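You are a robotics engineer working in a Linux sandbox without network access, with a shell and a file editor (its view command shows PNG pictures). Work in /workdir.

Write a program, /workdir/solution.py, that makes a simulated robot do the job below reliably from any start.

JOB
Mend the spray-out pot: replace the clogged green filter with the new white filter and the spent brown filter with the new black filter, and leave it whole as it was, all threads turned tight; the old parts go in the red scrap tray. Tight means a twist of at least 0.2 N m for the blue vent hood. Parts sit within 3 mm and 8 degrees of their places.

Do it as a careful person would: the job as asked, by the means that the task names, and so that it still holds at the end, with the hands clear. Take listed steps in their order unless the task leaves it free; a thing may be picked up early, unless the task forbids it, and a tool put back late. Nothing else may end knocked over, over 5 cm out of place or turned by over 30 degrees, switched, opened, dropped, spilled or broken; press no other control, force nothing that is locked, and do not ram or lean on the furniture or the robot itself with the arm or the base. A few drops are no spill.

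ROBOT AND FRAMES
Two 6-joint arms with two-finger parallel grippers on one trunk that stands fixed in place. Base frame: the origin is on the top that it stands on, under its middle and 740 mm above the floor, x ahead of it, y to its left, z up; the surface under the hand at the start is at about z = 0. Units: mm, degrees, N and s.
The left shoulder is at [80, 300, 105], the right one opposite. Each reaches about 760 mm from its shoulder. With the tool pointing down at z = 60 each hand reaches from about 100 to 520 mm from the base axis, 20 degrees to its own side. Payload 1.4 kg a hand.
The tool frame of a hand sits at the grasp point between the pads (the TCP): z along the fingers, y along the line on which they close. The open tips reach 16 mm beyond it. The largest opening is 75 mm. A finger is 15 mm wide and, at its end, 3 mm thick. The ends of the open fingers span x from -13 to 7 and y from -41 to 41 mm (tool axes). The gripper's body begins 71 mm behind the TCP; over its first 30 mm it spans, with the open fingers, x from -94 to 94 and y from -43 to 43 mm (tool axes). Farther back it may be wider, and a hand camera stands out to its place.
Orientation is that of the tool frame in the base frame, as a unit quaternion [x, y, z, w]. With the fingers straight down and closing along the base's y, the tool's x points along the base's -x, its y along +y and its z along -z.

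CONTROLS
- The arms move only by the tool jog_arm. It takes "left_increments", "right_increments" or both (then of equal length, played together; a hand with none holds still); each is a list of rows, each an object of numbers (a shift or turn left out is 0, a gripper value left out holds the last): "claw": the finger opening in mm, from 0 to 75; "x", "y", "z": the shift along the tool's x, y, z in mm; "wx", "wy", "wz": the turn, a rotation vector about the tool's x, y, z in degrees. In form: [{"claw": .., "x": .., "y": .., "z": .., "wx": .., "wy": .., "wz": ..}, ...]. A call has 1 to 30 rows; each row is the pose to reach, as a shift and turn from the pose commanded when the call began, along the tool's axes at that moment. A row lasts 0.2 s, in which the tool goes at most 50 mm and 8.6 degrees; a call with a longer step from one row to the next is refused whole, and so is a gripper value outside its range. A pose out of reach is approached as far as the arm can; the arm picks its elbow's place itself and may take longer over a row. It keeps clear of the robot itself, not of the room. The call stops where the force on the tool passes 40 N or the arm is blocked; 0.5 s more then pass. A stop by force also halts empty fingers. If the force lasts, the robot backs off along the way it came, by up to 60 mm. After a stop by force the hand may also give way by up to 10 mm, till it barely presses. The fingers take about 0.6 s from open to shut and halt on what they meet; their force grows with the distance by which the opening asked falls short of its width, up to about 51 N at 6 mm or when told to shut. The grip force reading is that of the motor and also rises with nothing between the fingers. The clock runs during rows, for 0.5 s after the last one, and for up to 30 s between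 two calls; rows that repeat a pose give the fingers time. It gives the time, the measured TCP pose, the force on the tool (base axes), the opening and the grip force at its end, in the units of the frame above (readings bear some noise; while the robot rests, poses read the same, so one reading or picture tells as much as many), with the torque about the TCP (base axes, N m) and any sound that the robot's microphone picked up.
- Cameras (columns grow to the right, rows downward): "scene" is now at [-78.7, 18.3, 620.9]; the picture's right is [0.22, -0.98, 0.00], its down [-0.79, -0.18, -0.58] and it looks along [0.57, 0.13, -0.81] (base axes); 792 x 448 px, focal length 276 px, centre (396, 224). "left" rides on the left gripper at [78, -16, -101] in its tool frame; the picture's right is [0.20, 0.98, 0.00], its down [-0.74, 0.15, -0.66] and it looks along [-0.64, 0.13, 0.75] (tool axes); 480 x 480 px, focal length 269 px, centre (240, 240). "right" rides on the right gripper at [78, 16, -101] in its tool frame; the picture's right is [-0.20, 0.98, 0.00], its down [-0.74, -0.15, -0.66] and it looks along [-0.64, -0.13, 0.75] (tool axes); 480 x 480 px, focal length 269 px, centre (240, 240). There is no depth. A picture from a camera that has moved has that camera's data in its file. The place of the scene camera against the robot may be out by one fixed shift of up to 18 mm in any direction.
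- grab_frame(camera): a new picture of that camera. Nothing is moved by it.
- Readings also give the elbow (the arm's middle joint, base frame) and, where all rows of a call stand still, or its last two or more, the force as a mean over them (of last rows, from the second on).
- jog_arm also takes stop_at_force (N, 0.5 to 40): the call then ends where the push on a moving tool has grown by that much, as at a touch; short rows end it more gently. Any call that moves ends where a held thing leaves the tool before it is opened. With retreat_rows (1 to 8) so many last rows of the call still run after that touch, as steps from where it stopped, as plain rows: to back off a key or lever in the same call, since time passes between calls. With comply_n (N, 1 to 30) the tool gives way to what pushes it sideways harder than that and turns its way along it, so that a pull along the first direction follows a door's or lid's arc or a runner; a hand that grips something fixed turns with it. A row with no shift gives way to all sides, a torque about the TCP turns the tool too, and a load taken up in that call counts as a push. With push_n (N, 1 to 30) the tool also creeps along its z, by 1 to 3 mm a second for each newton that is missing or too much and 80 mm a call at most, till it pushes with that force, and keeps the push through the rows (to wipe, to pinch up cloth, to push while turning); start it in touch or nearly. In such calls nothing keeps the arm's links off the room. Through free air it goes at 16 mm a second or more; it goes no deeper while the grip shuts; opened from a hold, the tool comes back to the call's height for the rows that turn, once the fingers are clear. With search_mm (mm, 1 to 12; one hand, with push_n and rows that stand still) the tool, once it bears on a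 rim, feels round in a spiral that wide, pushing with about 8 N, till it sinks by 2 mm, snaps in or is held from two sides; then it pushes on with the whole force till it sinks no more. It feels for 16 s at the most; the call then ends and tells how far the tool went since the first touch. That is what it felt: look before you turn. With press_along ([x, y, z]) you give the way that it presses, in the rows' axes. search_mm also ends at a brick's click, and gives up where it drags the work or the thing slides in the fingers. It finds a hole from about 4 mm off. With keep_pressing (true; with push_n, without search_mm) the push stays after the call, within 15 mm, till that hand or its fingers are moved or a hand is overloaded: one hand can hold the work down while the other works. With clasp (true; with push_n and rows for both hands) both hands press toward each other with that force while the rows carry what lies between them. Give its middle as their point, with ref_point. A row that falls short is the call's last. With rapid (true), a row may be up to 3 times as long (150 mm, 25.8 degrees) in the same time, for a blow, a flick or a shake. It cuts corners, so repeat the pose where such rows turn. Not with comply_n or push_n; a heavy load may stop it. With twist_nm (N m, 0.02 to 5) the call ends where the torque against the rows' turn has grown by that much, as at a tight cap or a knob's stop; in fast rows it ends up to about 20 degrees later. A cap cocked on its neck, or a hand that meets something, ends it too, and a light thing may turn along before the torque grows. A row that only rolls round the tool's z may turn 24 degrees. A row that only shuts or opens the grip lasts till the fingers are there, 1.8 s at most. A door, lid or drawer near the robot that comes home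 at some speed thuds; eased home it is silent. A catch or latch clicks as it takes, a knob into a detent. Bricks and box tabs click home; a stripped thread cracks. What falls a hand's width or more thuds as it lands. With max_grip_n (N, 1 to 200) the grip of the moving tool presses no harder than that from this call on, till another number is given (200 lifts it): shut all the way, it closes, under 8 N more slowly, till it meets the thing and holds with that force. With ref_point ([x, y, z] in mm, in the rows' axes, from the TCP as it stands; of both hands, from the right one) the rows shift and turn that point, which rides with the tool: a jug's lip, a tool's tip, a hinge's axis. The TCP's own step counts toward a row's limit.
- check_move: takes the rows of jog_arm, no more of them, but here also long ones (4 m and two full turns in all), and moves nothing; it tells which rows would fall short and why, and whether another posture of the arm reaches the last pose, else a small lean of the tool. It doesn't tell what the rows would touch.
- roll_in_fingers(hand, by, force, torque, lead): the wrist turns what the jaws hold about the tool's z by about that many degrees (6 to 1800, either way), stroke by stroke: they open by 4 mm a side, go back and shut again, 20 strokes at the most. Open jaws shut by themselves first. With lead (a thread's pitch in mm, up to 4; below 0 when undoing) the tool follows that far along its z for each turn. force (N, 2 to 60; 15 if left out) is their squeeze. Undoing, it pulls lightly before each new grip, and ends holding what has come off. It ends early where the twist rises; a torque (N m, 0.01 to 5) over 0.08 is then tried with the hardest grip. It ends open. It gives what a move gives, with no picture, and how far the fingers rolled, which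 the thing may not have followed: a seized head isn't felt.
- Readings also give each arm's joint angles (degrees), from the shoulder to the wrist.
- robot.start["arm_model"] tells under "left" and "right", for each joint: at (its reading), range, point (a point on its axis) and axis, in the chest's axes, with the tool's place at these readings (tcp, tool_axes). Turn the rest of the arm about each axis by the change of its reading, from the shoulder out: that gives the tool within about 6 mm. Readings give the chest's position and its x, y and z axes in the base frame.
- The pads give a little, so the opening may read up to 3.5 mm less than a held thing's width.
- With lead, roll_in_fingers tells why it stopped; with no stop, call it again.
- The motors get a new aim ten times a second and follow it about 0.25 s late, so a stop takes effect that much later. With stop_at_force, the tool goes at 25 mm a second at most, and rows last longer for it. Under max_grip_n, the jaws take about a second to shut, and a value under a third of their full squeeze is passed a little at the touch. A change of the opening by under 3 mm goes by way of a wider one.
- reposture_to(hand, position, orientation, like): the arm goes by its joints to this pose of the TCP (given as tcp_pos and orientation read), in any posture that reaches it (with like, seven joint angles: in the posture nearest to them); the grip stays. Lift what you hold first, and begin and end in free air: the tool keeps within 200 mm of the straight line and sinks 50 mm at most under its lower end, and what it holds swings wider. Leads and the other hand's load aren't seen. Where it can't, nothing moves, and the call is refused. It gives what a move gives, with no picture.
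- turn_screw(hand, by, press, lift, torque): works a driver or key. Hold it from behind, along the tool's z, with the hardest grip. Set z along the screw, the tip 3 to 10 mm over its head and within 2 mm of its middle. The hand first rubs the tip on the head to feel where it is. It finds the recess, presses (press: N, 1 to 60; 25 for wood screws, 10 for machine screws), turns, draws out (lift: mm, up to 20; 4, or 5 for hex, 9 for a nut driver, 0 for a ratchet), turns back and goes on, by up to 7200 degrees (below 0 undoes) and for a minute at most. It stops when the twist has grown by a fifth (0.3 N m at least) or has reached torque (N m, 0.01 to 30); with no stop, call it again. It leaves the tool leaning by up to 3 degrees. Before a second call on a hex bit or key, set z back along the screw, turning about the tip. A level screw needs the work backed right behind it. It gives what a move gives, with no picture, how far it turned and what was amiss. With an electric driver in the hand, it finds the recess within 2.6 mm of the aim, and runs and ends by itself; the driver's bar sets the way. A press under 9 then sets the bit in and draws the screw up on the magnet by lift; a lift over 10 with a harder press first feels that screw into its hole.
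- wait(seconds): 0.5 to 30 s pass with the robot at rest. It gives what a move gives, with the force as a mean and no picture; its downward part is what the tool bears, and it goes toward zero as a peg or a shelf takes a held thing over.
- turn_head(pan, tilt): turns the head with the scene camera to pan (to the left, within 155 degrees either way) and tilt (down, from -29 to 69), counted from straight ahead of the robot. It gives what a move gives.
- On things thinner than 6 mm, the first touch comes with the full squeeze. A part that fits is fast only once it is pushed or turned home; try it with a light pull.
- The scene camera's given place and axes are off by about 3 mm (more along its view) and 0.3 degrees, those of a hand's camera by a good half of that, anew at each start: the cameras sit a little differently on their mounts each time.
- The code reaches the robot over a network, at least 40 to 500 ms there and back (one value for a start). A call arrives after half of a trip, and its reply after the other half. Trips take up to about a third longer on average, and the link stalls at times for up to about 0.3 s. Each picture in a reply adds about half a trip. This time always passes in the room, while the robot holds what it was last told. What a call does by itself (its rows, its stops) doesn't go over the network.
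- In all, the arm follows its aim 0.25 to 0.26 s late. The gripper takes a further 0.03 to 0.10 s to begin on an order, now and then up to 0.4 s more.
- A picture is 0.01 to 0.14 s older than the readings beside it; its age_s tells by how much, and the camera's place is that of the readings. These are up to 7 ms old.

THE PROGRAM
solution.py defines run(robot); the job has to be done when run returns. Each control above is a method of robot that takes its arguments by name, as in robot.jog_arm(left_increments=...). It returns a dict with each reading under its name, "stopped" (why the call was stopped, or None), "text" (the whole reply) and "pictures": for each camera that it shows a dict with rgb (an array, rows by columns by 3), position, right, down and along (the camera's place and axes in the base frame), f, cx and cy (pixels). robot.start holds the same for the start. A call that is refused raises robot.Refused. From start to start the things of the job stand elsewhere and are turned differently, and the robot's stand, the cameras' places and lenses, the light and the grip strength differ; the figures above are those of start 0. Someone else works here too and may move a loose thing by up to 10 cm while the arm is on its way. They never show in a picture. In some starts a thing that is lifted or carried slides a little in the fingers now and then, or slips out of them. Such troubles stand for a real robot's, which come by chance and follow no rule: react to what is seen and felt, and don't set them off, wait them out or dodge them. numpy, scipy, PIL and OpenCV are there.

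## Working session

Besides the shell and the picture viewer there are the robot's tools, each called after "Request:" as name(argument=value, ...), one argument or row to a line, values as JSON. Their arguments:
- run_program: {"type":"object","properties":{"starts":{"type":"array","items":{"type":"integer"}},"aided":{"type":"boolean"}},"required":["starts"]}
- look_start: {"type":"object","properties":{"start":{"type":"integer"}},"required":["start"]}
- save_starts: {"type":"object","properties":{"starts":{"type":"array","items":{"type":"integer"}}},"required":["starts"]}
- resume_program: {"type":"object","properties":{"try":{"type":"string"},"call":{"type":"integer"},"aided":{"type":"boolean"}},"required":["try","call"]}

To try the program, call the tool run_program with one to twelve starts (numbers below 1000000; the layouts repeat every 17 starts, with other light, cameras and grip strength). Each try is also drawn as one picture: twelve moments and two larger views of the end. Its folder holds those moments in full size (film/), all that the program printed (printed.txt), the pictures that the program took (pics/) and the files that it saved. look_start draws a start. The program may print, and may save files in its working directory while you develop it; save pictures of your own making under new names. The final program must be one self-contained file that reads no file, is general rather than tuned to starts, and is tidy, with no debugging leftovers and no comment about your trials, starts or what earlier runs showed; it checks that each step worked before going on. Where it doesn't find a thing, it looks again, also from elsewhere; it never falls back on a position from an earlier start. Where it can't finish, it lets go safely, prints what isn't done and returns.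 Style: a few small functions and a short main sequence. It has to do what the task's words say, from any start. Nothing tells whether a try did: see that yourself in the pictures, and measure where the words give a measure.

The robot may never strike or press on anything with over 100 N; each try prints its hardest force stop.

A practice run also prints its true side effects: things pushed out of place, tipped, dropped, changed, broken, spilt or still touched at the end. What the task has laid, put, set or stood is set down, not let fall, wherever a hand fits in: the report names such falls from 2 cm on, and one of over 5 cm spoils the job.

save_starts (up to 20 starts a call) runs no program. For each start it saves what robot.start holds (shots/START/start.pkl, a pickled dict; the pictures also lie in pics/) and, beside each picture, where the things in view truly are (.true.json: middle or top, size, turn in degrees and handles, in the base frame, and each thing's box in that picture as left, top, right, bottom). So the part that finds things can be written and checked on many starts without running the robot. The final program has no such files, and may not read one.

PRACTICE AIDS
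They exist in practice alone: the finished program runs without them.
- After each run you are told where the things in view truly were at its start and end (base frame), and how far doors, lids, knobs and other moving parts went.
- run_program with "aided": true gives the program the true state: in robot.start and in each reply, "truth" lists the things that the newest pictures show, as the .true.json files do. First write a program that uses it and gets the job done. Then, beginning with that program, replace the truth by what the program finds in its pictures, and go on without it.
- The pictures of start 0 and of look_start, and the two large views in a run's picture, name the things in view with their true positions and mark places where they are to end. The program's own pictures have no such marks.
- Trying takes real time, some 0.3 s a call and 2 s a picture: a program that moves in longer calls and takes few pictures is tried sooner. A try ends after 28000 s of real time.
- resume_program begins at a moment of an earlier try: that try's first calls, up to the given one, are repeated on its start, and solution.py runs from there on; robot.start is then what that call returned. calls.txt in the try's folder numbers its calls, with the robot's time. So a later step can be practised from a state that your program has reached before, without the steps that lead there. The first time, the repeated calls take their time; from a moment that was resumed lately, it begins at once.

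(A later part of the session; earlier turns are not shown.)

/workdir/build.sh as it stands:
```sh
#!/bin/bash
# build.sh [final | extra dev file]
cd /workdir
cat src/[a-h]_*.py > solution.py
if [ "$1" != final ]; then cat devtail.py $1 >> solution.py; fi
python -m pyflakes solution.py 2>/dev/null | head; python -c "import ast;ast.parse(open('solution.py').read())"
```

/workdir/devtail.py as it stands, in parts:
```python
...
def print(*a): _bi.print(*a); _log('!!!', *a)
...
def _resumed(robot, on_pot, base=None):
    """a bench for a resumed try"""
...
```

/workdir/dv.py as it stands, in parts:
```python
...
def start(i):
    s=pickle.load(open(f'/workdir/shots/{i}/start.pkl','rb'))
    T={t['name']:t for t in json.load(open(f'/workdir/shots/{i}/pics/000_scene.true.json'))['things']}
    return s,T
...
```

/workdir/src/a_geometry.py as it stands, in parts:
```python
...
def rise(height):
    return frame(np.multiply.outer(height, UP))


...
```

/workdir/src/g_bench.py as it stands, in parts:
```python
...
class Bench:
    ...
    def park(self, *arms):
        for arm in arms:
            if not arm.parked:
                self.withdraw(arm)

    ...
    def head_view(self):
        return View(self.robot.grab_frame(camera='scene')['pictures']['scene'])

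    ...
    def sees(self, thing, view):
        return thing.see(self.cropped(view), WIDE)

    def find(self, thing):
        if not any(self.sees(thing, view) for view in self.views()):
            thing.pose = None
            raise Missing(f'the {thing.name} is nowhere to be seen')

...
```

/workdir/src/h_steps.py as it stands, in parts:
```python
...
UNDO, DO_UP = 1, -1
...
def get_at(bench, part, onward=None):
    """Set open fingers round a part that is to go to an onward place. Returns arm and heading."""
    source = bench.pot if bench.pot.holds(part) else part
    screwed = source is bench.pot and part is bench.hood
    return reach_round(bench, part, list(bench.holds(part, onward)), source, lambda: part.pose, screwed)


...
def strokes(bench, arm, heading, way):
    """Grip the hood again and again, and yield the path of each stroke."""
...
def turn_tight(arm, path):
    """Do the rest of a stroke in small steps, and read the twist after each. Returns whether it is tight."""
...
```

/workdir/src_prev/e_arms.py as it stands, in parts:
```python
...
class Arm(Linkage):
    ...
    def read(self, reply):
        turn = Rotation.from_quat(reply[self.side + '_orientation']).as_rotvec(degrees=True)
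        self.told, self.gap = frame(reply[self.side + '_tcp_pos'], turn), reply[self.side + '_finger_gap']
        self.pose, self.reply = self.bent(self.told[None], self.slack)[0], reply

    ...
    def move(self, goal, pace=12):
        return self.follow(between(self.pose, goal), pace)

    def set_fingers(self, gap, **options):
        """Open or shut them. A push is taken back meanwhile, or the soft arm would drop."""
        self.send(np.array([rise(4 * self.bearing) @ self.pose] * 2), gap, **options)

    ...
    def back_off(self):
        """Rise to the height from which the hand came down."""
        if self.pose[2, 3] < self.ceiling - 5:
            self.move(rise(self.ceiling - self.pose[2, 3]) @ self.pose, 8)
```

```bash
cd /workdir && sed -n 700,835p solution.py; sed -n 1150,1230p solution.py; sed -n 1385,1465p solution.py
```

```text
class Arm(Linkage):
    """told is the tool's pose as read, pose the same corrected by slack, the error of each joint's reading."""

    def __init__(self, robot, side):
        super().__init__(side)
        self.robot, self.slack, self.sightings = robot, np.zeros(6), []
        self.part, self.held = None, None  # what it holds, and the pose of that in the tool frame
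        self.parked, self.bearing, self.ceiling = False, False, 0
        self.read(robot.start)
        fingers = Shape(lines=[line for contour in finger_contours(self.gap) for line in chain(contour, DARK)])
        _, seen = fit(View(robot.start['pictures'][side]), fingers, self.pose, (2, 2, 2, 0.01, 0.01, 0.01),
                      (8, 6, 4, 3, 2, 1.5))
        self.camera_shift = inv(seen) @ self.pose

    def read(self, reply):
        turn = Rotation.from_quat(reply[self.side + '_orientation']).as_rotvec(degrees=True)
        self.told, self.gap = frame(reply[self.side + '_tcp_pos'], turn), reply[self.side + '_finger_gap']
        self.pose, self.reply = self.bent(self.told[None], self.slack)[0], reply

    def calibrate(self, pot):
        """Learn the slack from a look at the pot, which truly stands upright on the table."""
        self.sightings.append((self.told, inv(self.pose) @ pot.pose))
        tools, seen = map(np.array, zip(*self.sightings))

        def errors(slack):
            poses = self.bent(tools, slack) @ seen
            return np.r_[40 * poses[:, :2, 2].ravel(), (poses[:, 2, 3] - POST_FOOT) / 4, slack / 3]

        self.slack, before = least_squares(errors, self.slack).x, self.pose
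        self.read(self.reply)
        for thing in (pot, *pot.parts):
            thing.pose = self.pose @ inv(before) @ thing.pose

    def take(self, part, pose):
        """Note that a part is in the fingers, and where."""
        held = inv(self.pose) @ pose
        self.part, self.held = part, held @ spin(heading_of(-held[0]))

    def view(self):
        """A picture from the hand. It also tells how a held part now sits in the fingers."""
        picture = self.robot.grab_frame(camera=self.side)['pictures'][self.side]
        view, part = View(picture, self.pose @ self.camera_shift @ inv(self.told)), self.part
        view.depths = (-20, 0, 20)
        if part:
            match, pose = part.near(view, self.pose @ self.held, CLOSE)
            if match >= part.likely:
                self.take(part, pose)
            view.cover(apply(self.pose @ self.held, [(part.radius + 1) * circle(24) + z * UP for z in (0, part.height)]))
        for contour in finger_contours(self.gap):
            view.cover(apply(self.pose, contour))
        view.cover(apply(self.pose, grid([-60, 20], [-70, 70]) - 55 * UP))
        return view

    def steps_to(self, poses):
        """Steps are taken from the measured pose, which cancels the arm's sag."""
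        return inv(self.told) @ self.bent(poses, -self.slack)

    def rows(self, steps, claw=None):
        fingers = {} if claw is None else {'claw': claw}
        return {self.side + '_increments': [dict(zip(('x', 'y', 'z', 'wx', 'wy', 'wz'), row), **fingers)
                                            for row in np.c_[steps[:, :3, 3], turn_of(steps)].tolist()]}

    def can_follow(self, poses):
        return 'every row is in reach' in self.robot.check_move(**self.rows(self.steps_to(poses)))['text']

    def send(self, poses, claw=None, **options):
        """One row for each pose. Returns why they stopped, if so."""
        steps, relaxing = self.steps_to(poses), self.bearing and 'push_n' not in options
        goal = self.told @ steps[-1]
        self.read(self.robot.jog_arm(**self.rows(steps, claw), **options))
        stopped = self.reply['stopped']
        self.parked, self.bearing = False, 'push_n' in options and not stopped
        if not (stopped or relaxing):
            stopped = self.give_in(goal)
        if self.part and self.gap < 2 * self.part.radius - 8:
            part, self.part = self.part, None
            part.pose = None
            raise Trouble(f'the {part.name} slipped out of the fingers')
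        return stopped

    def give_in(self, goal):
        """If the hand has met something short of its goal, take the aim back, or the arm would keep straining."""
        if self.bearing:
            goal[2, 3] = self.told[2, 3]
        resting = self.told[2, 3] > goal[2, 3] + 3 and self.reply[self.side + '_wrist_force'][2] > 9
        if resting or apart(goal, self.told) > 15:
            self.read(self.robot.jog_arm(**self.rows(between(frame(), inv(goal) @ self.told, 12))))
            return 'fell short'

    def follow(self, path, pace=30, turn_pace=6, **options):
        """Go along a dense path of poses, so many mm and degrees a row. Returns why it stopped, if so."""
        moves = inv(path[:-1]) @ path[1:]
        effort = np.cumsum(np.maximum(norm(moves[:, :3, 3], axis=1) / pace, norm(turn_of(moves), axis=1) / turn_pace))
        marks = np.linspace(0, effort[-1], int(effort[-1]) + 2)[1:]
        rows = path[1:][np.searchsorted(effort, marks)]
        for batch in np.array_split(rows, len(rows) // 30 + 1):
            stopped = self.send(batch, **options)
            if stopped:
                return stopped

    def move(self, goal, pace=12):
        return self.follow(between(self.pose, goal), pace)

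    def set_fingers(self, gap, **options):
        """Open or shut them. A push is taken back meanwhile, or the soft arm would drop."""
        self.send(np.array([rise(4 * self.bearing) @ self.pose] * 2), gap, **options)

    def pressing(self, force):
        return {'push_n': force, 'press_along': (-self.told[2, :3]).tolist()}

    def press(self, force, depth=0):
        """Sink softly, through about so much free air, till the hand bears down with a force."""
        for _ in range(4):
            height = self.pose[2, 3]
            self.send(np.array([self.pose] * min(int(depth / 2.2) + 5, 30)), **self.pressing(force))
            sunk = height - self.pose[2, 3]
            depth -= sunk
            if min(sunk, depth) < 2.5:
                return

    def back_off(self):
        """Rise to the height from which the hand came down."""
        if self.pose[2, 3] < self.ceiling - 5:
            self.move(rise(self.ceiling - self.pose[2, 3]) @ self.pose, 8)


# ---------------------------------------------------------------- planning

TRUNK = np.r_[balls(np.linspace((-20, 0, 0), (-60, 0, 500), 12), 60),
              balls([(60, y, z) for y in (-300, 300) for z in (20, 55, 90)], 62),
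              balls([(60, y, 10) for y in (-365, -235, 235, 365)], 50)]  # the post, the arms' bases and their plates
LEANS, HEADINGS, STROKE = (-24, -16, -8, 0, 6, 12, 16, 20, 24, 28, 32, 36), np.arange(-105, 106, 15), 90
BEST_LEAN, HOVER = 20, 62
TOO_TIGHT, OVERLAP = 6, 6  # OVERLAP: by how much the balls round things are too large
ELBOW_ROOM = {'left': 92, 'right': 62}  # past the arm's base, toward the shelf and the wall at the table's ends

def get_at(bench, part, onward=None):
    """Set open fingers round a part that is to go to an onward place. Returns arm and heading."""
    source = bench.pot if bench.pot.holds(part) else part
    screwed = source is bench.pot and part is bench.hood
    return reach_round(bench, part, list(bench.holds(part, onward)), source, lambda: part.pose, screwed)


def grip(arm, part):
    arm.set_fingers(0, max_grip_n=part.squeeze)
    if abs(arm.gap - 2 * part.radius + 1) > 5:
        raise Trouble(f'the fingers did not close on the {part.name}')


def let_go(arm, opening=75):
    arm.part = None
    arm.set_fingers(opening)
    arm.back_off()


def progress(arm, path):
    return norm(path[:, :3, :3] - arm.pose[:3, :3], axis=(1, 2)).argmin()


def strokes(bench, arm, heading, way):
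    """Grip the hood again and again, and yield the path of each stroke."""
    hood, angles = bench.hood, heading + way * STROKE * np.array([0, 0.5, -0.5])
    seen = []
    for before, angle in zip([heading, *angles], angles):
        arm.follow(tool_for(hood.pose, np.linspace(before, angle, 100), arm.held))
        if not hood.see(arm.view(), CLOSE):
            raise Trouble('the hood is not where it was')
        seen.append([*hood.pose[:3, 3], *turn_of(unspun(hood.pose))])
    # The hood seems to move as the hand goes round it, so the stroke follows a curve through the three looks.
    sweep = np.linspace(angles[2], angles[1], 101)
    curve = np.vander(sweep, 3) @ np.polyfit(angles, seen, 2)
    path = frame(curve[:, :3], curve[:, 3:]) @ spin(sweep) @ inv(arm.held)
    while True:
        close_in(arm, hood, lambda: hood.pose, sweep[0], 0, 2.5)
        path = frame(tool_for(hood.pose, sweep[0], arm.held)[:3, 3] - path[0, :3, 3]) @ path
        grip(arm, hood)
        yield path
        arm.set_fingers(hood.opening)
        arm.follow(path[progress(arm, path) + 1::-1])


def turn_briskly(arm, path, **options):
    arm.press(PUSH)
    return arm.follow(path, turn_pace=4, **arm.pressing(PUSH), **options)


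def turn_tight(arm, path):
    """Do the rest of a stroke in small steps, and read the twist after each. Returns whether it is tight."""
    arm.press(PUSH)
    marks = path[progress(arm, path)::4]
    for step in inv(marks[:-1]) @ marks[1:]:
        arm.send(np.array([arm.pose @ step] * 3), **arm.pressing(PUSH))
        if arm.reply[arm.side + '_ft_torque'][2] >= TIGHT:
            return True
    return False


def unscrew(bench):
    """Turn the hood back by well over its two turns, and lift it a little to see that the pot stays."""
    pot, hood = bench.pot, bench.hood
    arm, heading = get_at(bench, hood)
    paths = strokes(bench, arm, heading, UNDO)
    for path in islice(paths, FREE_STROKES + 1):
        turn_briskly(arm, path)
    arm.follow(next(paths)[:51])
    pot.see(arm.view(), CLOSE)
    stood = pot.pose
    pot.parts.remove(hood)
    arm.take(hood, arm.pose @ arm.held)
    arm.move(rise(25) @ arm.pose, 5)
    if not pot.see(arm.view(), CLOSE) or apart(pot.pose, stood) > 12:
        arm.press(4, 25)
        arm.part = None
        pot.parts.append(hood)
        raise Trouble('the hood is still on its thread')




def stand_up(bench, hood):
    for _ in range(4):
        bench.locate(hood)
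        if hood.pose[2, 2] > 0.7:
            return
        tip_over(bench, hood)
    raise Trouble('the hood does not stand up')


def screw_on(bench):
    """Put the hood on, turn it till it is tight, and see that it has gone down to its seat."""
    hood, pot = bench.hood, bench.pot
    stand_up(bench, hood)
    bring(bench, hood, pot)
    arm, heading = get_at(bench, hood)
    paths = enumerate(islice(strokes(bench, arm, heading, DO_UP), FREE_STROKES + 6))
    tight = any((count >= FREE_STROKES or turn_briskly(arm, path, twist_nm=0.4)) and turn_tight(arm, path)
                for count, path in paths)
    arm.set_fingers(hood.opening)
    close_in(arm, pot, lambda: hood.pose, heading, 0, 6)
    arm.back_off()
    if not tight or (inv(pot.pose) @ hood.pose)[2, 3] > HOOD_SEAT + 3.5:
        take_off_hood(bench)
        raise Trouble('the hood does not run down its thread')


def free_hands(bench):
    """Set down what a hand holds, and get the fingers clear."""
    for arm in bench.arms:
        if arm.part:
            arm.back_off()
            put_down(bench, arm, bench.free_spot(arm))
        elif not arm.parked:
            let_go(arm, 75 if arm.gap > 5 else 0)


def clear_away(bench):
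    free_hands(bench)
    bench.park(*bench.arms)


def empty_hands(bench):
    """The last resort: lower what a hand still holds till it rests on something, and let go."""
    for arm in bench.arms:
        if arm.part:
            arm.press(4, 250)
            let_go(arm)


def persist(bench, step, *arguments):
    """Try a step till it works, each time with the hands held differently."""
    for attempt in range(7):
        try:
            if attempt:
                free_hands(bench)
            if attempt in (3, 5):
                survey(bench)
            step(bench, *arguments)
            return True
        except (Trouble, bench.robot.Refused) as trouble:
            print(trouble)
            bench.failures += [arm.pose for arm in bench.arms]
    return False


def run(robot):
    bench = Bench(robot)
    steps = [('find the things', survey),
             ('take the hood off', take_off_hood),
             ('scrap the brown filter', scrap, bench.brown),
             ('scrap the green filter', scrap, bench.green),
             ('fit the white filter', bring, bench.white, bench.pot),
             ('fit the black filter', bring, bench.black, bench.pot),
             ('screw the hood on tight', screw_on)]
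    while steps and persist(bench, *steps[0][1:]):
        steps.pop(0)
    if not persist(bench, clear_away):
        persist(bench, empty_hands)
    print('Not done: ' + ', '.join(step[0] for step in steps) if steps else 'The pot is mended.')
```

```bash
cd /workdir && python3 - <<'EOF'
from PIL import Image, ImageDraw
ns=[265,275,282,287,289,291,293,300,302,311,345,378,410,443,476,509,520]
W=320
im=Image.new('RGB',(W*6,W*3)); d=ImageDraw.Draw(im)
for k,n in enumerate(ns):
    p=f'runs/051_start2049/pics/{n:03d}_right.png'
    im.paste(Image.open(p).convert('RGB').resize((W,W)),(k%6*W,k//6*W)); d.text((k%6*W+2,k//6*W+2),str(n),fill=(255,255,0))
im.save('pics/z.png')
EOF
cat devtail.py | head -60
```

```text
# ================= DEV TAIL =================
import sys as _sys, time as _time, pickle as _pickle, os as _os, builtins as _bi, traceback as _tb
_sys.path.insert(0, '/workdir')
from dv import overlay as _overlay
np.set_printoptions(precision=1, suppress=True, linewidth=220)
_L = open('log.txt', 'w'); _T0 = _time.time(); _N = {'call': 0, 'view': -1, 'truth': {}}
_os.makedirs('ov', exist_ok=True)
def _log(*a): _bi.print(*a, file=_L, flush=True)
def print(*a): _bi.print(*a); _log('!!!', *a)
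def _wrap(owner, name, after=None, before=None):
    f = owner[name] if isinstance(owner, dict) else getattr(owner, name)
    def g(*a, **k):
        if before: before(*a, **k)
        r = f(*a, **k)
        if after: after(r, *a, **k)
        return r
    if isinstance(owner, dict): owner[name] = g
    else: setattr(owner, name, g)
class _Robot:
    def __init__(s, r): s.r = r; s.start = r.start; s.Refused = r.Refused
    def __getattr__(s, n):
        f = getattr(s.r, n)
        def g(**k):
            _N['call'] += 1; r = f(**k); _N['text'] = r.get('text')
            for t in r.get('truth') or []: _N['truth'][t['name']] = t
            return r
        return g
def _pp(p): return 'None' if p is None else f"{p[:3,3]} t{turn_of(unspun(p))[:2]} h{heading_of(p[:,0]):.0f}"
def _sent(arm, poses, claws, o, r):
    R = arm.reply; h = arm.side
    _log(f"  #{_N['call']} t{R['t']:.0f} {h[0]} n{len(poses)} claw={claws} { {k:v for k,v in o.items() if k!='press_along'} or ''} p{arm.pose[:3,3]} e{arm.pose[:3,3]-poses[-1][:3,3]} r{turn_of(arm.pose@inv(poses[-1]))} F{R[h+'_wrist_force']} T{R[h+'_ft_torque']} g{arm.gap}", R['stopped'] or r or '')
    extra = [l for l in R['text'].split('\n') if not l.startswith(('t:', 'left_', 'right_', 'chest', 'head pan', 'truth', 'left joints', 'right joints', 'stopped in')) and l.strip()]
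    if extra: _log('      TEXT', ' | '.join(extra)[:400])
    if r == 'fell short' or R['stopped']: _log('      STOP', r, R['stopped'])
_send = Arm.send
def _send2(arm, poses, claw=None, **o):
    r = None
    try: r = _send(arm, poses, claw, **o); return r
    finally: _sent(arm, poses, claw, o, r)
Arm.send = _send2
def _checked(r, arm, poses):
    if not r: _log(f"    check {arm.side} no: {poses[-1][:3,3]} lean {angle_between(poses[-1][:3,2], -UP):.0f} rel {(heading_of(-poses[-1][:,0]) - heading_of(poses[-1][:3,3]-arm.base) + 180) % 360 - 180:.0f} n{len(poses)}", _N['text'][_N['text'].find('(row'):][:90])
_wrap(Arm, 'can_follow', _checked)
_wrap(Arm, 'calibrate', lambda r, arm, pot: _log(f"    slack {arm.side} {arm.slack} pot {_pp(pot.pose)}"))
def _viewed(r, v, pic, shift=np.eye(4)):
    _N['view'] += 1; v.n = _N['view']; v.items = []; v.txt = f'{v.n} '; v.pic = pic; v.shift = shift
_wrap(View, '__init__', _viewed)
_TN = {'hood': 'blue vent hood', 'pot': 'spray-out pot', 'green filter': 'clogged green filter', 'brown filter': 'spent brown filter', 'scrap tray': 'red scrap tray'}
def _note(v, th, pose, m, tag=''):
    t = _N['truth'].get(_TN.get(th.name, th.name)); e = ''
    if t and 'centre' in t: e = f"true {t['centre']} yaw {t['yaw']} tilt {t['tilt']}"
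    if isinstance(th, Filter) and pose is not None: e += f" tones {np.round(100*th.tones_at(v,pose))} rim {100*th.tones_at(v,pose,22)[0]:.0f}"
    _log(f"    v{v.n} #{_N['call']} {tag}{th.name} m={m:.2f} {_pp(pose)} {e}")
    sh = None if isinstance(th, Pot) else getattr(th, 'shape', None)
    if isinstance(th, Pot): sh = HOODED_POT if th.holds(th.hood) else th.shape
    if isinstance(th, Leaflet): sh = LEAFLET
    if isinstance(th, Tray): sh = Shape(lines=chain([(85,70,20),(-85,70,20),(-85,-70,20),(85,-70,20),(85,70,20)], ANY))
    if sh is not None and pose is not None: v.items.append((sh, pose))
```

View /workdir/pics/z.png

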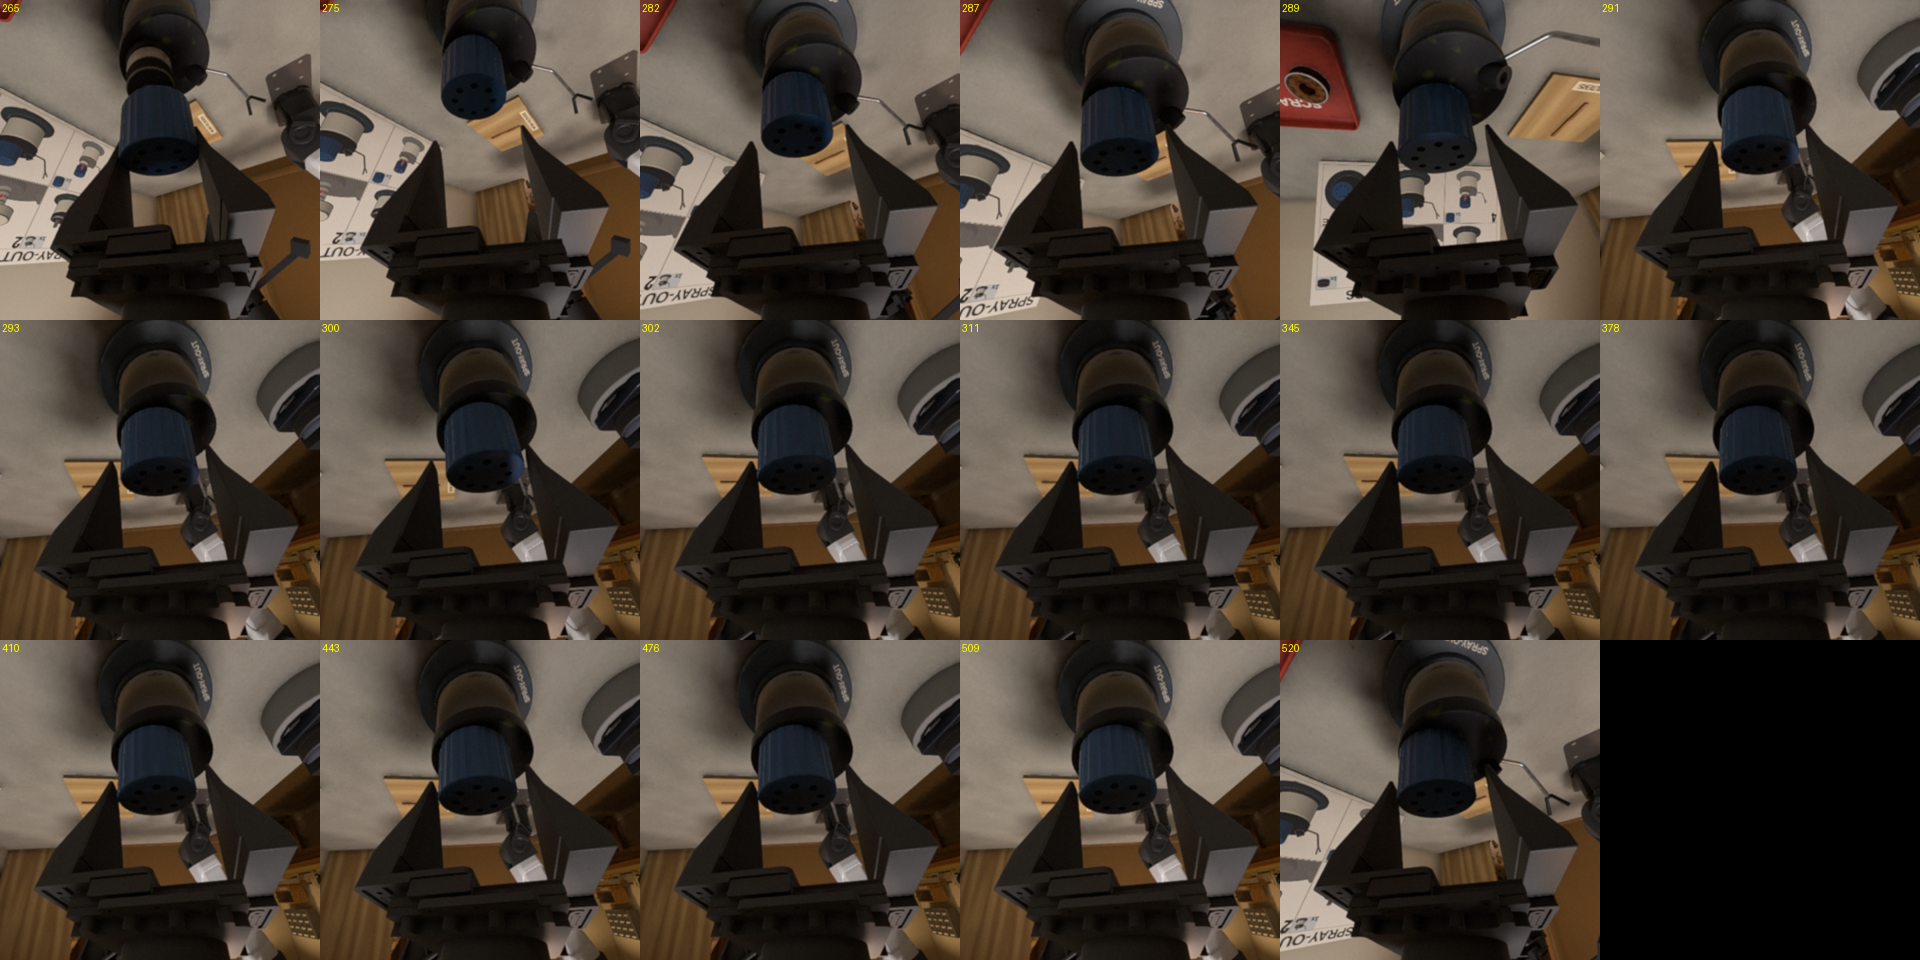

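```bash
cd /workdir && ls -t *.py | head -12; ls -dt runs/05* | head -20; cat runs/050*/solution.py | head -40; cat runs/050*/printed.txt | head -30
```

```text
solution.py
exp15.py
final_v2.py
exp14.py
t_edge4.py
t_edge3.py
t_edge.py
t_edge2.py
final_v1.py
exp13.py
t_tmp.py
exp12.py
runs/051_start2049
runs/051_start2053
runs/051_start2046
runs/051_start2054
runs/051_start2042
runs/051_start2052
runs/051_start2056
runs/051_start2043
runs/051_start2047
runs/051_start2055
runs/051_start2044
runs/051_start2040
runs/050_start1024
"""Mend the spray-out pot: hood off, old filters to the scrap tray, new ones on, hood tight.

The head camera finds things roughly. Every grip and fit is then aimed with the hand's own camera,
by matching the outline of the thing to the picture, because the arms' readings are millimetres
and degrees off. The hands lean outward, as the wrist cannot point straight down at the height of
the hood, and so the hood is turned in strokes of the whole hand about the hood's axis.

Poses are 4 x 4 matrices; units are mm, degrees, N and N m.
"""
from functools import cached_property
from itertools import islice, product
from typing import NamedTuple

import cv2
import numpy as np
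from numpy.linalg import inv, norm
from scipy import ndimage
from scipy.optimize import least_squares
from scipy.spatial.distance import cdist
from scipy.spatial.transform import Rotation


class Trouble(Exception):
    """A step did not work."""


class Missing(Trouble):
    """A thing is not to be seen."""


class Cramped(Trouble):
    """There is no room for the hand."""


# ---------------------------------------------------------------- geometry

AHEAD, LEFT, UP = np.eye(3)


def frame(at=(0, 0, 0), turn=(0, 0, 0)):
before hood [338.0, -49.0, 121.0] -29.0 pot -92.0
True
after hood [338.0, -49.0, 121.0] -29.0 pot -92.0
undone hood [339.0, -49.0, 122.0] 61.0 pot -91.0
undone hood [339.0, -49.0, 123.0] 150.0 pot -91.0
slow False hood [339.0, -49.0, 122.0] 61.0 pot -91.0
slow False hood [339.0, -49.0, 121.0] -25.0 pot -91.0
slow True hood [339.0, -49.0, 121.0] -28.0 pot -91.0
```

```bash
cd /workdir && cat exp15.py; sed -n 60,140p devtail.py | cut -c1-200
```

```text
def dev_run(robot):
    b=_resumed(robot,['white','black','hood'])
    def truth(tag,arm):
        arm.view(); t=_N['truth']; print(tag,'hood',t['blue vent hood']['centre'],t['blue vent hood']['yaw'],'pot',t['spray-out pot']['yaw'])
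    view=b.head_view()
    for th in (b.leaflet,b.pot,b.tray): b.sees(th,view)
    b.park(*b.arms)
    arm,heading=get_at(b,b.hood); truth('before',arm)
    paths=strokes(b,arm,heading,DO_UP)
    print(turn_tight(arm,next(paths))); truth('after',arm)
    arm.set_fingers(75); arm.back_off()
    arm,heading=get_at(b,b.hood)
    paths=strokes(b,arm,heading,UNDO)
    for _ in range(2): turn_briskly(arm,next(paths)); truth('undone',arm)
    arm.set_fingers(75); arm.back_off()
    arm,heading=get_at(b,b.hood)
    paths=strokes(b,arm,heading,DO_UP)
    for _ in range(3):
        r=turn_tight(arm,next(paths)); truth(f'slow {r}',arm)
        if r: break
    arm.set_fingers(75); arm.back_off()
    if sh is not None and pose is not None: v.items.append((sh, pose))
    v.txt += f"{tag}{th.name[:5]} {m:.2f} "
    cv2.imwrite(f'ov/{v.n:03d}.jpg', _overlay(v, v.items, 2, text=v.txt), [cv2.IMWRITE_JPEG_QUALITY, 85])
    _pickle.dump(dict(pic=v.pic, shift=v.shift, free=np.packbits(v.free), items=[p for _, p in v.items], txt=v.txt, truth=dict(_N['truth'])), open(f'ov/{v.n:03d}.pkl', 'wb'))
def _bo(r, scored):
    if isinstance(r[1], np.ndarray): _N['m'] = r[0]; _N['p'] = r[1]
_wrap(globals(), 'best_of', _bo)
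_depth = [0]
def _see(cls):
    f = cls.__dict__['see']
    def g(s, v, radius):
        _N['m'] = -1; _depth[0] += 1
        try: r = f(s, v, radius)
        finally: _depth[0] -= 1
        if not (cls is Thing and isinstance(s, Pot)): _note(v, s, s.pose if r else None, _N['m'], '' if r else 'NO ')
        return r
    cls.see = g
for _c in (Thing, Pot, Tray, Board): _see(_c)
def _near(r, s, v, pose, radius):
    if _depth[0] == 0 and r[1] is not None: _note(v, s, r[1] if r[1] is not None else _N['p'], r[0], 'held ')
for _c in (Filter, Hood): _wrap(_c, 'near', _near)
_wrap(Arm, 'take', lambda r, arm, part, pose: _log(f"    held {part.name} at {apply(arm.held, part.grip_height*UP)-GRIP_POINT} lean {angle_between(arm.held[:3,2],-UP):.1f} side {arm.held[1,2]*57.3:.1f
for _n in [n for n in ('survey','draw_out','tip_over','bring','pick_up','put_down','put_on_post','screw_on','unscrew','free_hands','take_off_hood') if n in globals()]:
    _wrap(globals(), _n, before=lambda *a, _n=_n, **k: _log(f"== {_n} {[x.name for x in a if hasattr(x,'name')]} #{_N['call']} real {_time.time()-_T0:.0f}s cpu {_time.process_time():.0f}s"))
_wrap(Bench, 'approach', lambda r, b, part, place, *a, **k: _log(f"   approach {r[0].side} lean {np.degrees(np.arctan2(-r[0].held[0,2],-r[0].held[2,2])):.0f} side {np.degrees(np.arcsin(r[0].held[1,2])
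_run = run
def run(robot):
    try: globals().get('dev_run', _run)(_Robot(robot))
    except Exception: _log(_tb.format_exc()); raise
    _log(f"end real {_time.time()-_T0:.0f}s cpu {_time.process_time():.0f}s")
def _resumed(robot, on_pot, base=None):
    """a bench for a resumed try"""
    s = dict(robot.wait(seconds=0.5)); s['pictures'] = {c: robot.grab_frame(camera=c)['pictures'][c] for c in ('left', 'right', 'scene')}
    robot.start = s
    b = Bench(robot)
    if base is not None:
        class _R: start = _pickle.load(open(f'/workdir/shots/{base}/start.pkl', 'rb'))
        for a in b.arms: a.camera_shift = Arm(_R, a.side).camera_shift
    b.pot.parts = [getattr(b, n) for n in on_pot]
    return b
```

```bash
cd /workdir && cat > exp16.py <<'EOF'
def dev_run(robot):
    print('at the last small step: torque', robot.start['right_ft_torque'], 'gap', robot.start['right_finger_gap'], 'stopped', robot.start['stopped'])
    b=_resumed(robot,['white','black','hood'],base=None)
    def truth(tag,arm):
        arm.view(); t=_N['truth']; print(tag,'hood',t['blue vent hood']['centre'],t['blue vent hood']['yaw'],'pot',t['spray-out pot']['yaw'])
    arm=[a for a in b.arms if a.side=='right'][0]
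    truth('as left',arm)
    arm.bearing=True; arm.set_fingers(75); arm.move(rise(65)@arm.pose,8)
    b=_resumed(robot,['white','black','hood'],base=None)
    view=b.head_view()
    for th in (b.leaflet,b.pot,b.tray): b.sees(th,view)
    b.park(*b.arms)
    arm,heading=get_at(b,b.hood); truth('before',arm)
    paths=strokes(b,arm,heading,DO_UP)
    print(turn_tight(arm,next(paths)), arm.reply[arm.side+'_ft_torque']); truth('after',arm)
    arm.set_fingers(75); arm.back_off()
EOF
./build.sh exp16.py
```

```text
(no output)
```

Request:
resume_program(
  try="051_start2049",
  call=475,
  aided=true,
)

```text
start 2049: the program crashed; ended at 973 s after 14 calls; force stops 0; side effects: none; picture: runs/052_start2049/film.png
truly, at the start (base frame, mm): spray-out pot middle [180.0, 24.0, 71.0], turned -52.0 degrees; white filter middle [364.0, 232.0, 13.0], turned 114.0 degrees; black filter middle [207.0, 251.0, 14.0], turned -6.0 degrees; blue vent hood middle [202.0, -6.0, 121.0], turned -52.0 degrees; scrap tray top [260.0, -193.0, 4.0], turned -92.0 degrees; filter board middle [284.0, 243.0, 7.0], turned -92.0 degrees; red scrap tray middle [260.0, -193.0, 11.0], turned -92.0 degrees; red bead middle [318.0, -458.0, 7.0], turned -89.0 degrees; spray-out pot leaflet middle [556.0, -18.0, 133.0], turned -92.0 degrees
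truly, at the end (base frame, mm): spray-out pot middle [182.0, 28.0, 71.0], turned -56.0 degrees; blue vent hood middle [203.0, -2.0, 121.0], turned 70.0 degrees; clogged green filter middle [258.0, -231.0, 12.0], turned -67.0 degrees; spent brown filter middle [259.0, -157.0, 12.0], turned -69.0 degrees; scrap tray top [260.0, -193.0, 4.0], turned -92.0 degrees; filter board middle [284.0, 243.0, 7.0], turned -92.0 degrees; red scrap tray middle [260.0, -193.0, 11.0], turned -92.0 degrees; red bead middle [318.0, -458.0, 7.0], turned -89.0 degrees; brass key peg middle [-42.0, -118.0, 11.0], turned -89.0 degrees; spray-out pot leaflet middle [556.0, -18.0, 133.0], turned -92.0 degrees
at the last small step: torque [0.02, 0.65, 0.65] gap 56.1 stopped None
as left hood [203.0, -2.0, 121.0] 70.0 pot -56.0
Traceback (most recent call last):
  File "solution.py", line 1552, in run
    try: globals().get('dev_run', _run)(_Robot(robot))
         ~~~~~~~~~~~~~~~~~~~~~~~~~~~~~~^^^^^^^^^^^^^^^
  File "solution.py", line 1577, in dev_run
    arm,heading=get_at(b,b.hood); truth('before',arm)
                ~~~~~~^^^^^^^^^^
  File "solution.py", line 1154, in get_at
    return reach_round(bench, part, list(bench.holds(part, onward)), source, lambda: part.pose, screwed)
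  File "solution.py", line 1144, in reach_round
    arm, heading = reach_over(bench, part, holds, thing, place, turning)
                   ~~~~~~~~~~^^^^^^^^^^^^^^^^^^^^^^^^^^^^^^^^^^^^^^^^^^^
  File "solution.py", line 1114, in reach_over
    arm, heading = bench.approach(part, place(), favoured, turning, rough=attempt == 0)
                   ~~~~~~~~~~~~~~^^^^^^^^^^^^^^^^^^^^^^^^^^^^^^^^^^^^^^^^^^^^^^^^^^^^^^
  File "solution.py", line 1481, in g
    r = f(*a, **k)
  File "solution.py", line 980, in approach
    for cost, heading in rate_headings(hold, place, self.obstacles(hold.arm, part), turning)]
                         ~~~~~~~~~~~~~^^^^^^^^^^^^^^^^^^^^^^^^^^^^^^^^^^^^^^^^^^^^^^^^^^^^^^
  File "solution.py", line 887, in rate_headings
    headings = heading_of(place[:3, 3] - arm.base) + HEADINGS
                          ~~~~~^^^^^^^
TypeError: 'NoneType' object is not subscriptable
```

```bash
cd /workdir && cp final_v2.py solution.py && sed -n 994,1045p solution.py && sed -n 1095,1108p solution.py && tail -20 runs/052_start2049/log.txt | cut -c1-220
```

```text
    def head_view(self):
        return View(self.robot.grab_frame(camera='scene')['pictures']['scene'])

    def views(self):
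        """Ever more thorough looks over the table."""
        yield from (arm.view() for arm in self.arms if not arm.parked)
        yield self.head_view()
        self.park(*self.arms)
        for arm in self.arms:
            for inward in (30, 65, 0):
                yield self.head_view()
                yield arm.view()
                self.withdraw(arm, inward)

    def cropped(self, view):
        """Keep searches off the leaflet, whose pictures show the same things."""
        if self.leaflet.pose is not None:
            view.region = self.leaflet.table_in_front()
        return view

    def sees(self, thing, view):
        return thing.see(self.cropped(view), WIDE)

    def find(self, thing):
        if not any(self.sees(thing, view) for view in self.views()):
            thing.pose = None
            raise Missing(f'the {thing.name} is nowhere to be seen')

    def find_fallen(self, part):
        """Look for a part that has got away. A filter may have slid down the post or be stuck on its top."""
        pot = self.pot
        if part is not self.hood and not pot.holds(self.hood):
            view = self.approach(part, pot.seat(part), self.holds(part))[0].view()
            if pot.has_caught(part, view):
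                part.pose = pot.seat(part)
                return pot.parts.append(part)
            _, part.pose = part.surest(view, [part.near(view, pot.pose @ rise(POST_HEIGHT - 8), WIDE)])
        if part.pose is None:
            self.find(part)
        if part is self.hood and apart(part.pose, pot.seat(part)) < 40:
            pot.parts.append(part)

    def locate(self, *things):
        for thing in (self.pot, *things):
            if thing.pose is None:
                (self.find_fallen if isinstance(thing, (Filter, Hood)) else self.find)(thing)

    def lose(self, part):
        part.pose = None
        if self.pot.holds(part):
            self.pot.parts.remove(part)

def survey(bench):
    """Draw both hands back and note where everything is."""
    for _ in range(2):
        view = bench.head_view()
        for thing in (*bench.things, bench.board):
            if not bench.pot.holds(thing):
                bench.sees(thing, view)
        bench.park(*bench.arms)
    bench.locate(bench.tray, bench.white, bench.black)
    if bench.leaflet.pose is not None:  # it stands along the back of the table
        for arm in bench.arms:
            arm.outward = -arm.sign * bench.leaflet.pose[:3, 1]


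    arm,heading=get_at(b,b.hood); truth('before',arm)
                ~~~~~~^^^^^^^^^^
  File "solution.py", line 1154, in get_at
    return reach_round(bench, part, list(bench.holds(part, onward)), source, lambda: part.pose, screwed)
  File "solution.py", line 1144, in reach_round
    arm, heading = reach_over(bench, part, holds, thing, place, turning)
                   ~~~~~~~~~~^^^^^^^^^^^^^^^^^^^^^^^^^^^^^^^^^^^^^^^^^^^
  File "solution.py", line 1114, in reach_over
    arm, heading = bench.approach(part, place(), favoured, turning, rough=attempt == 0)
                   ~~~~~~~~~~~~~~^^^^^^^^^^^^^^^^^^^^^^^^^^^^^^^^^^^^^^^^^^^^^^^^^^^^^^
  File "solution.py", line 1481, in g
    r = f(*a, **k)
  File "solution.py", line 980, in approach
    for cost, heading in rate_headings(hold, place, self.obstacles(hold.arm, part), turning)]
                         ~~~~~~~~~~~~~^^^^^^^^^^^^^^^^^^^^^^^^^^^^^^^^^^^^^^^^^^^^^^^^^^^^^^
  File "solution.py", line 887, in rate_headings
    headings = heading_of(place[:3, 3] - arm.base) + HEADINGS
                          ~~~~~^^^^^^^
TypeError: 'NoneType' object is not subscriptable
```

```bash
cd /workdir && python3 - <<'EOF'
s=open('exp16.py').read()
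s=s.replace("    b.park(*b.arms)\n","    b.park(*b.arms)\n    for th in (b.leaflet,b.tray,b.pot): b.find(th)\n")
open('exp16.py','w').write(s)
EOF
./build.sh exp16.py
```

```text
(no output)
```

Request:
resume_program(
  try="051_start2049",
  call=475,
  aided=true,
)

```text
start 2049: the program ran to its end; ended at 1026 s after 40 calls; force stops 0; side effects: none; picture: runs/053_start2049/film.png
truly, at the start (base frame, mm): spray-out pot middle [180.0, 24.0, 71.0], turned -52.0 degrees; white filter middle [364.0, 232.0, 13.0], turned 114.0 degrees; black filter middle [207.0, 251.0, 14.0], turned -6.0 degrees; blue vent hood middle [202.0, -6.0, 121.0], turned -52.0 degrees; scrap tray top [260.0, -193.0, 4.0], turned -92.0 degrees; filter board middle [284.0, 243.0, 7.0], turned -92.0 degrees; red scrap tray middle [260.0, -193.0, 11.0], turned -92.0 degrees; red bead middle [318.0, -458.0, 7.0], turned -89.0 degrees; spray-out pot leaflet middle [556.0, -18.0, 133.0], turned -92.0 degrees
truly, at the end (base frame, mm): spray-out pot middle [182.0, 28.0, 71.0], turned -56.0 degrees; blue vent hood middle [203.0, -2.0, 121.0], turned 69.0 degrees; clogged green filter middle [258.0, -231.0, 12.0], turned -67.0 degrees; spent brown filter middle [259.0, -157.0, 12.0], turned -69.0 degrees; scrap tray top [260.0, -193.0, 4.0], turned -92.0 degrees; filter board middle [284.0, 243.0, 7.0], turned -92.0 degrees; red scrap tray middle [260.0, -193.0, 11.0], turned -92.0 degrees; brass key peg middle [-42.0, -118.0, 11.0], turned -89.0 degrees; spray-out pot leaflet middle [556.0, -18.0, 133.0], turned -92.0 degrees
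at the last small step: torque [0.02, 0.65, 0.65] gap 56.1 stopped None
as left hood [203.0, -2.0, 121.0] 70.0 pot -56.0
before hood [203.0, -2.0, 121.0] 70.0 pot -56.0
True [-0.35, 0.84, 0.75]
after hood [203.0, -2.0, 121.0] 69.0 pot -56.0
```

```bash
cd /workdir && cp final_v2.py solution.py && cmp solution.py runs/051_start2049/solution.py && cmp solution.py runs/049_start1021/solution.py && echo "restored: identical to the tried program" && grep -n "open(\|truth\|pickle\|/workdir" solution.py
```

```text
restored: identical to the tried program
```

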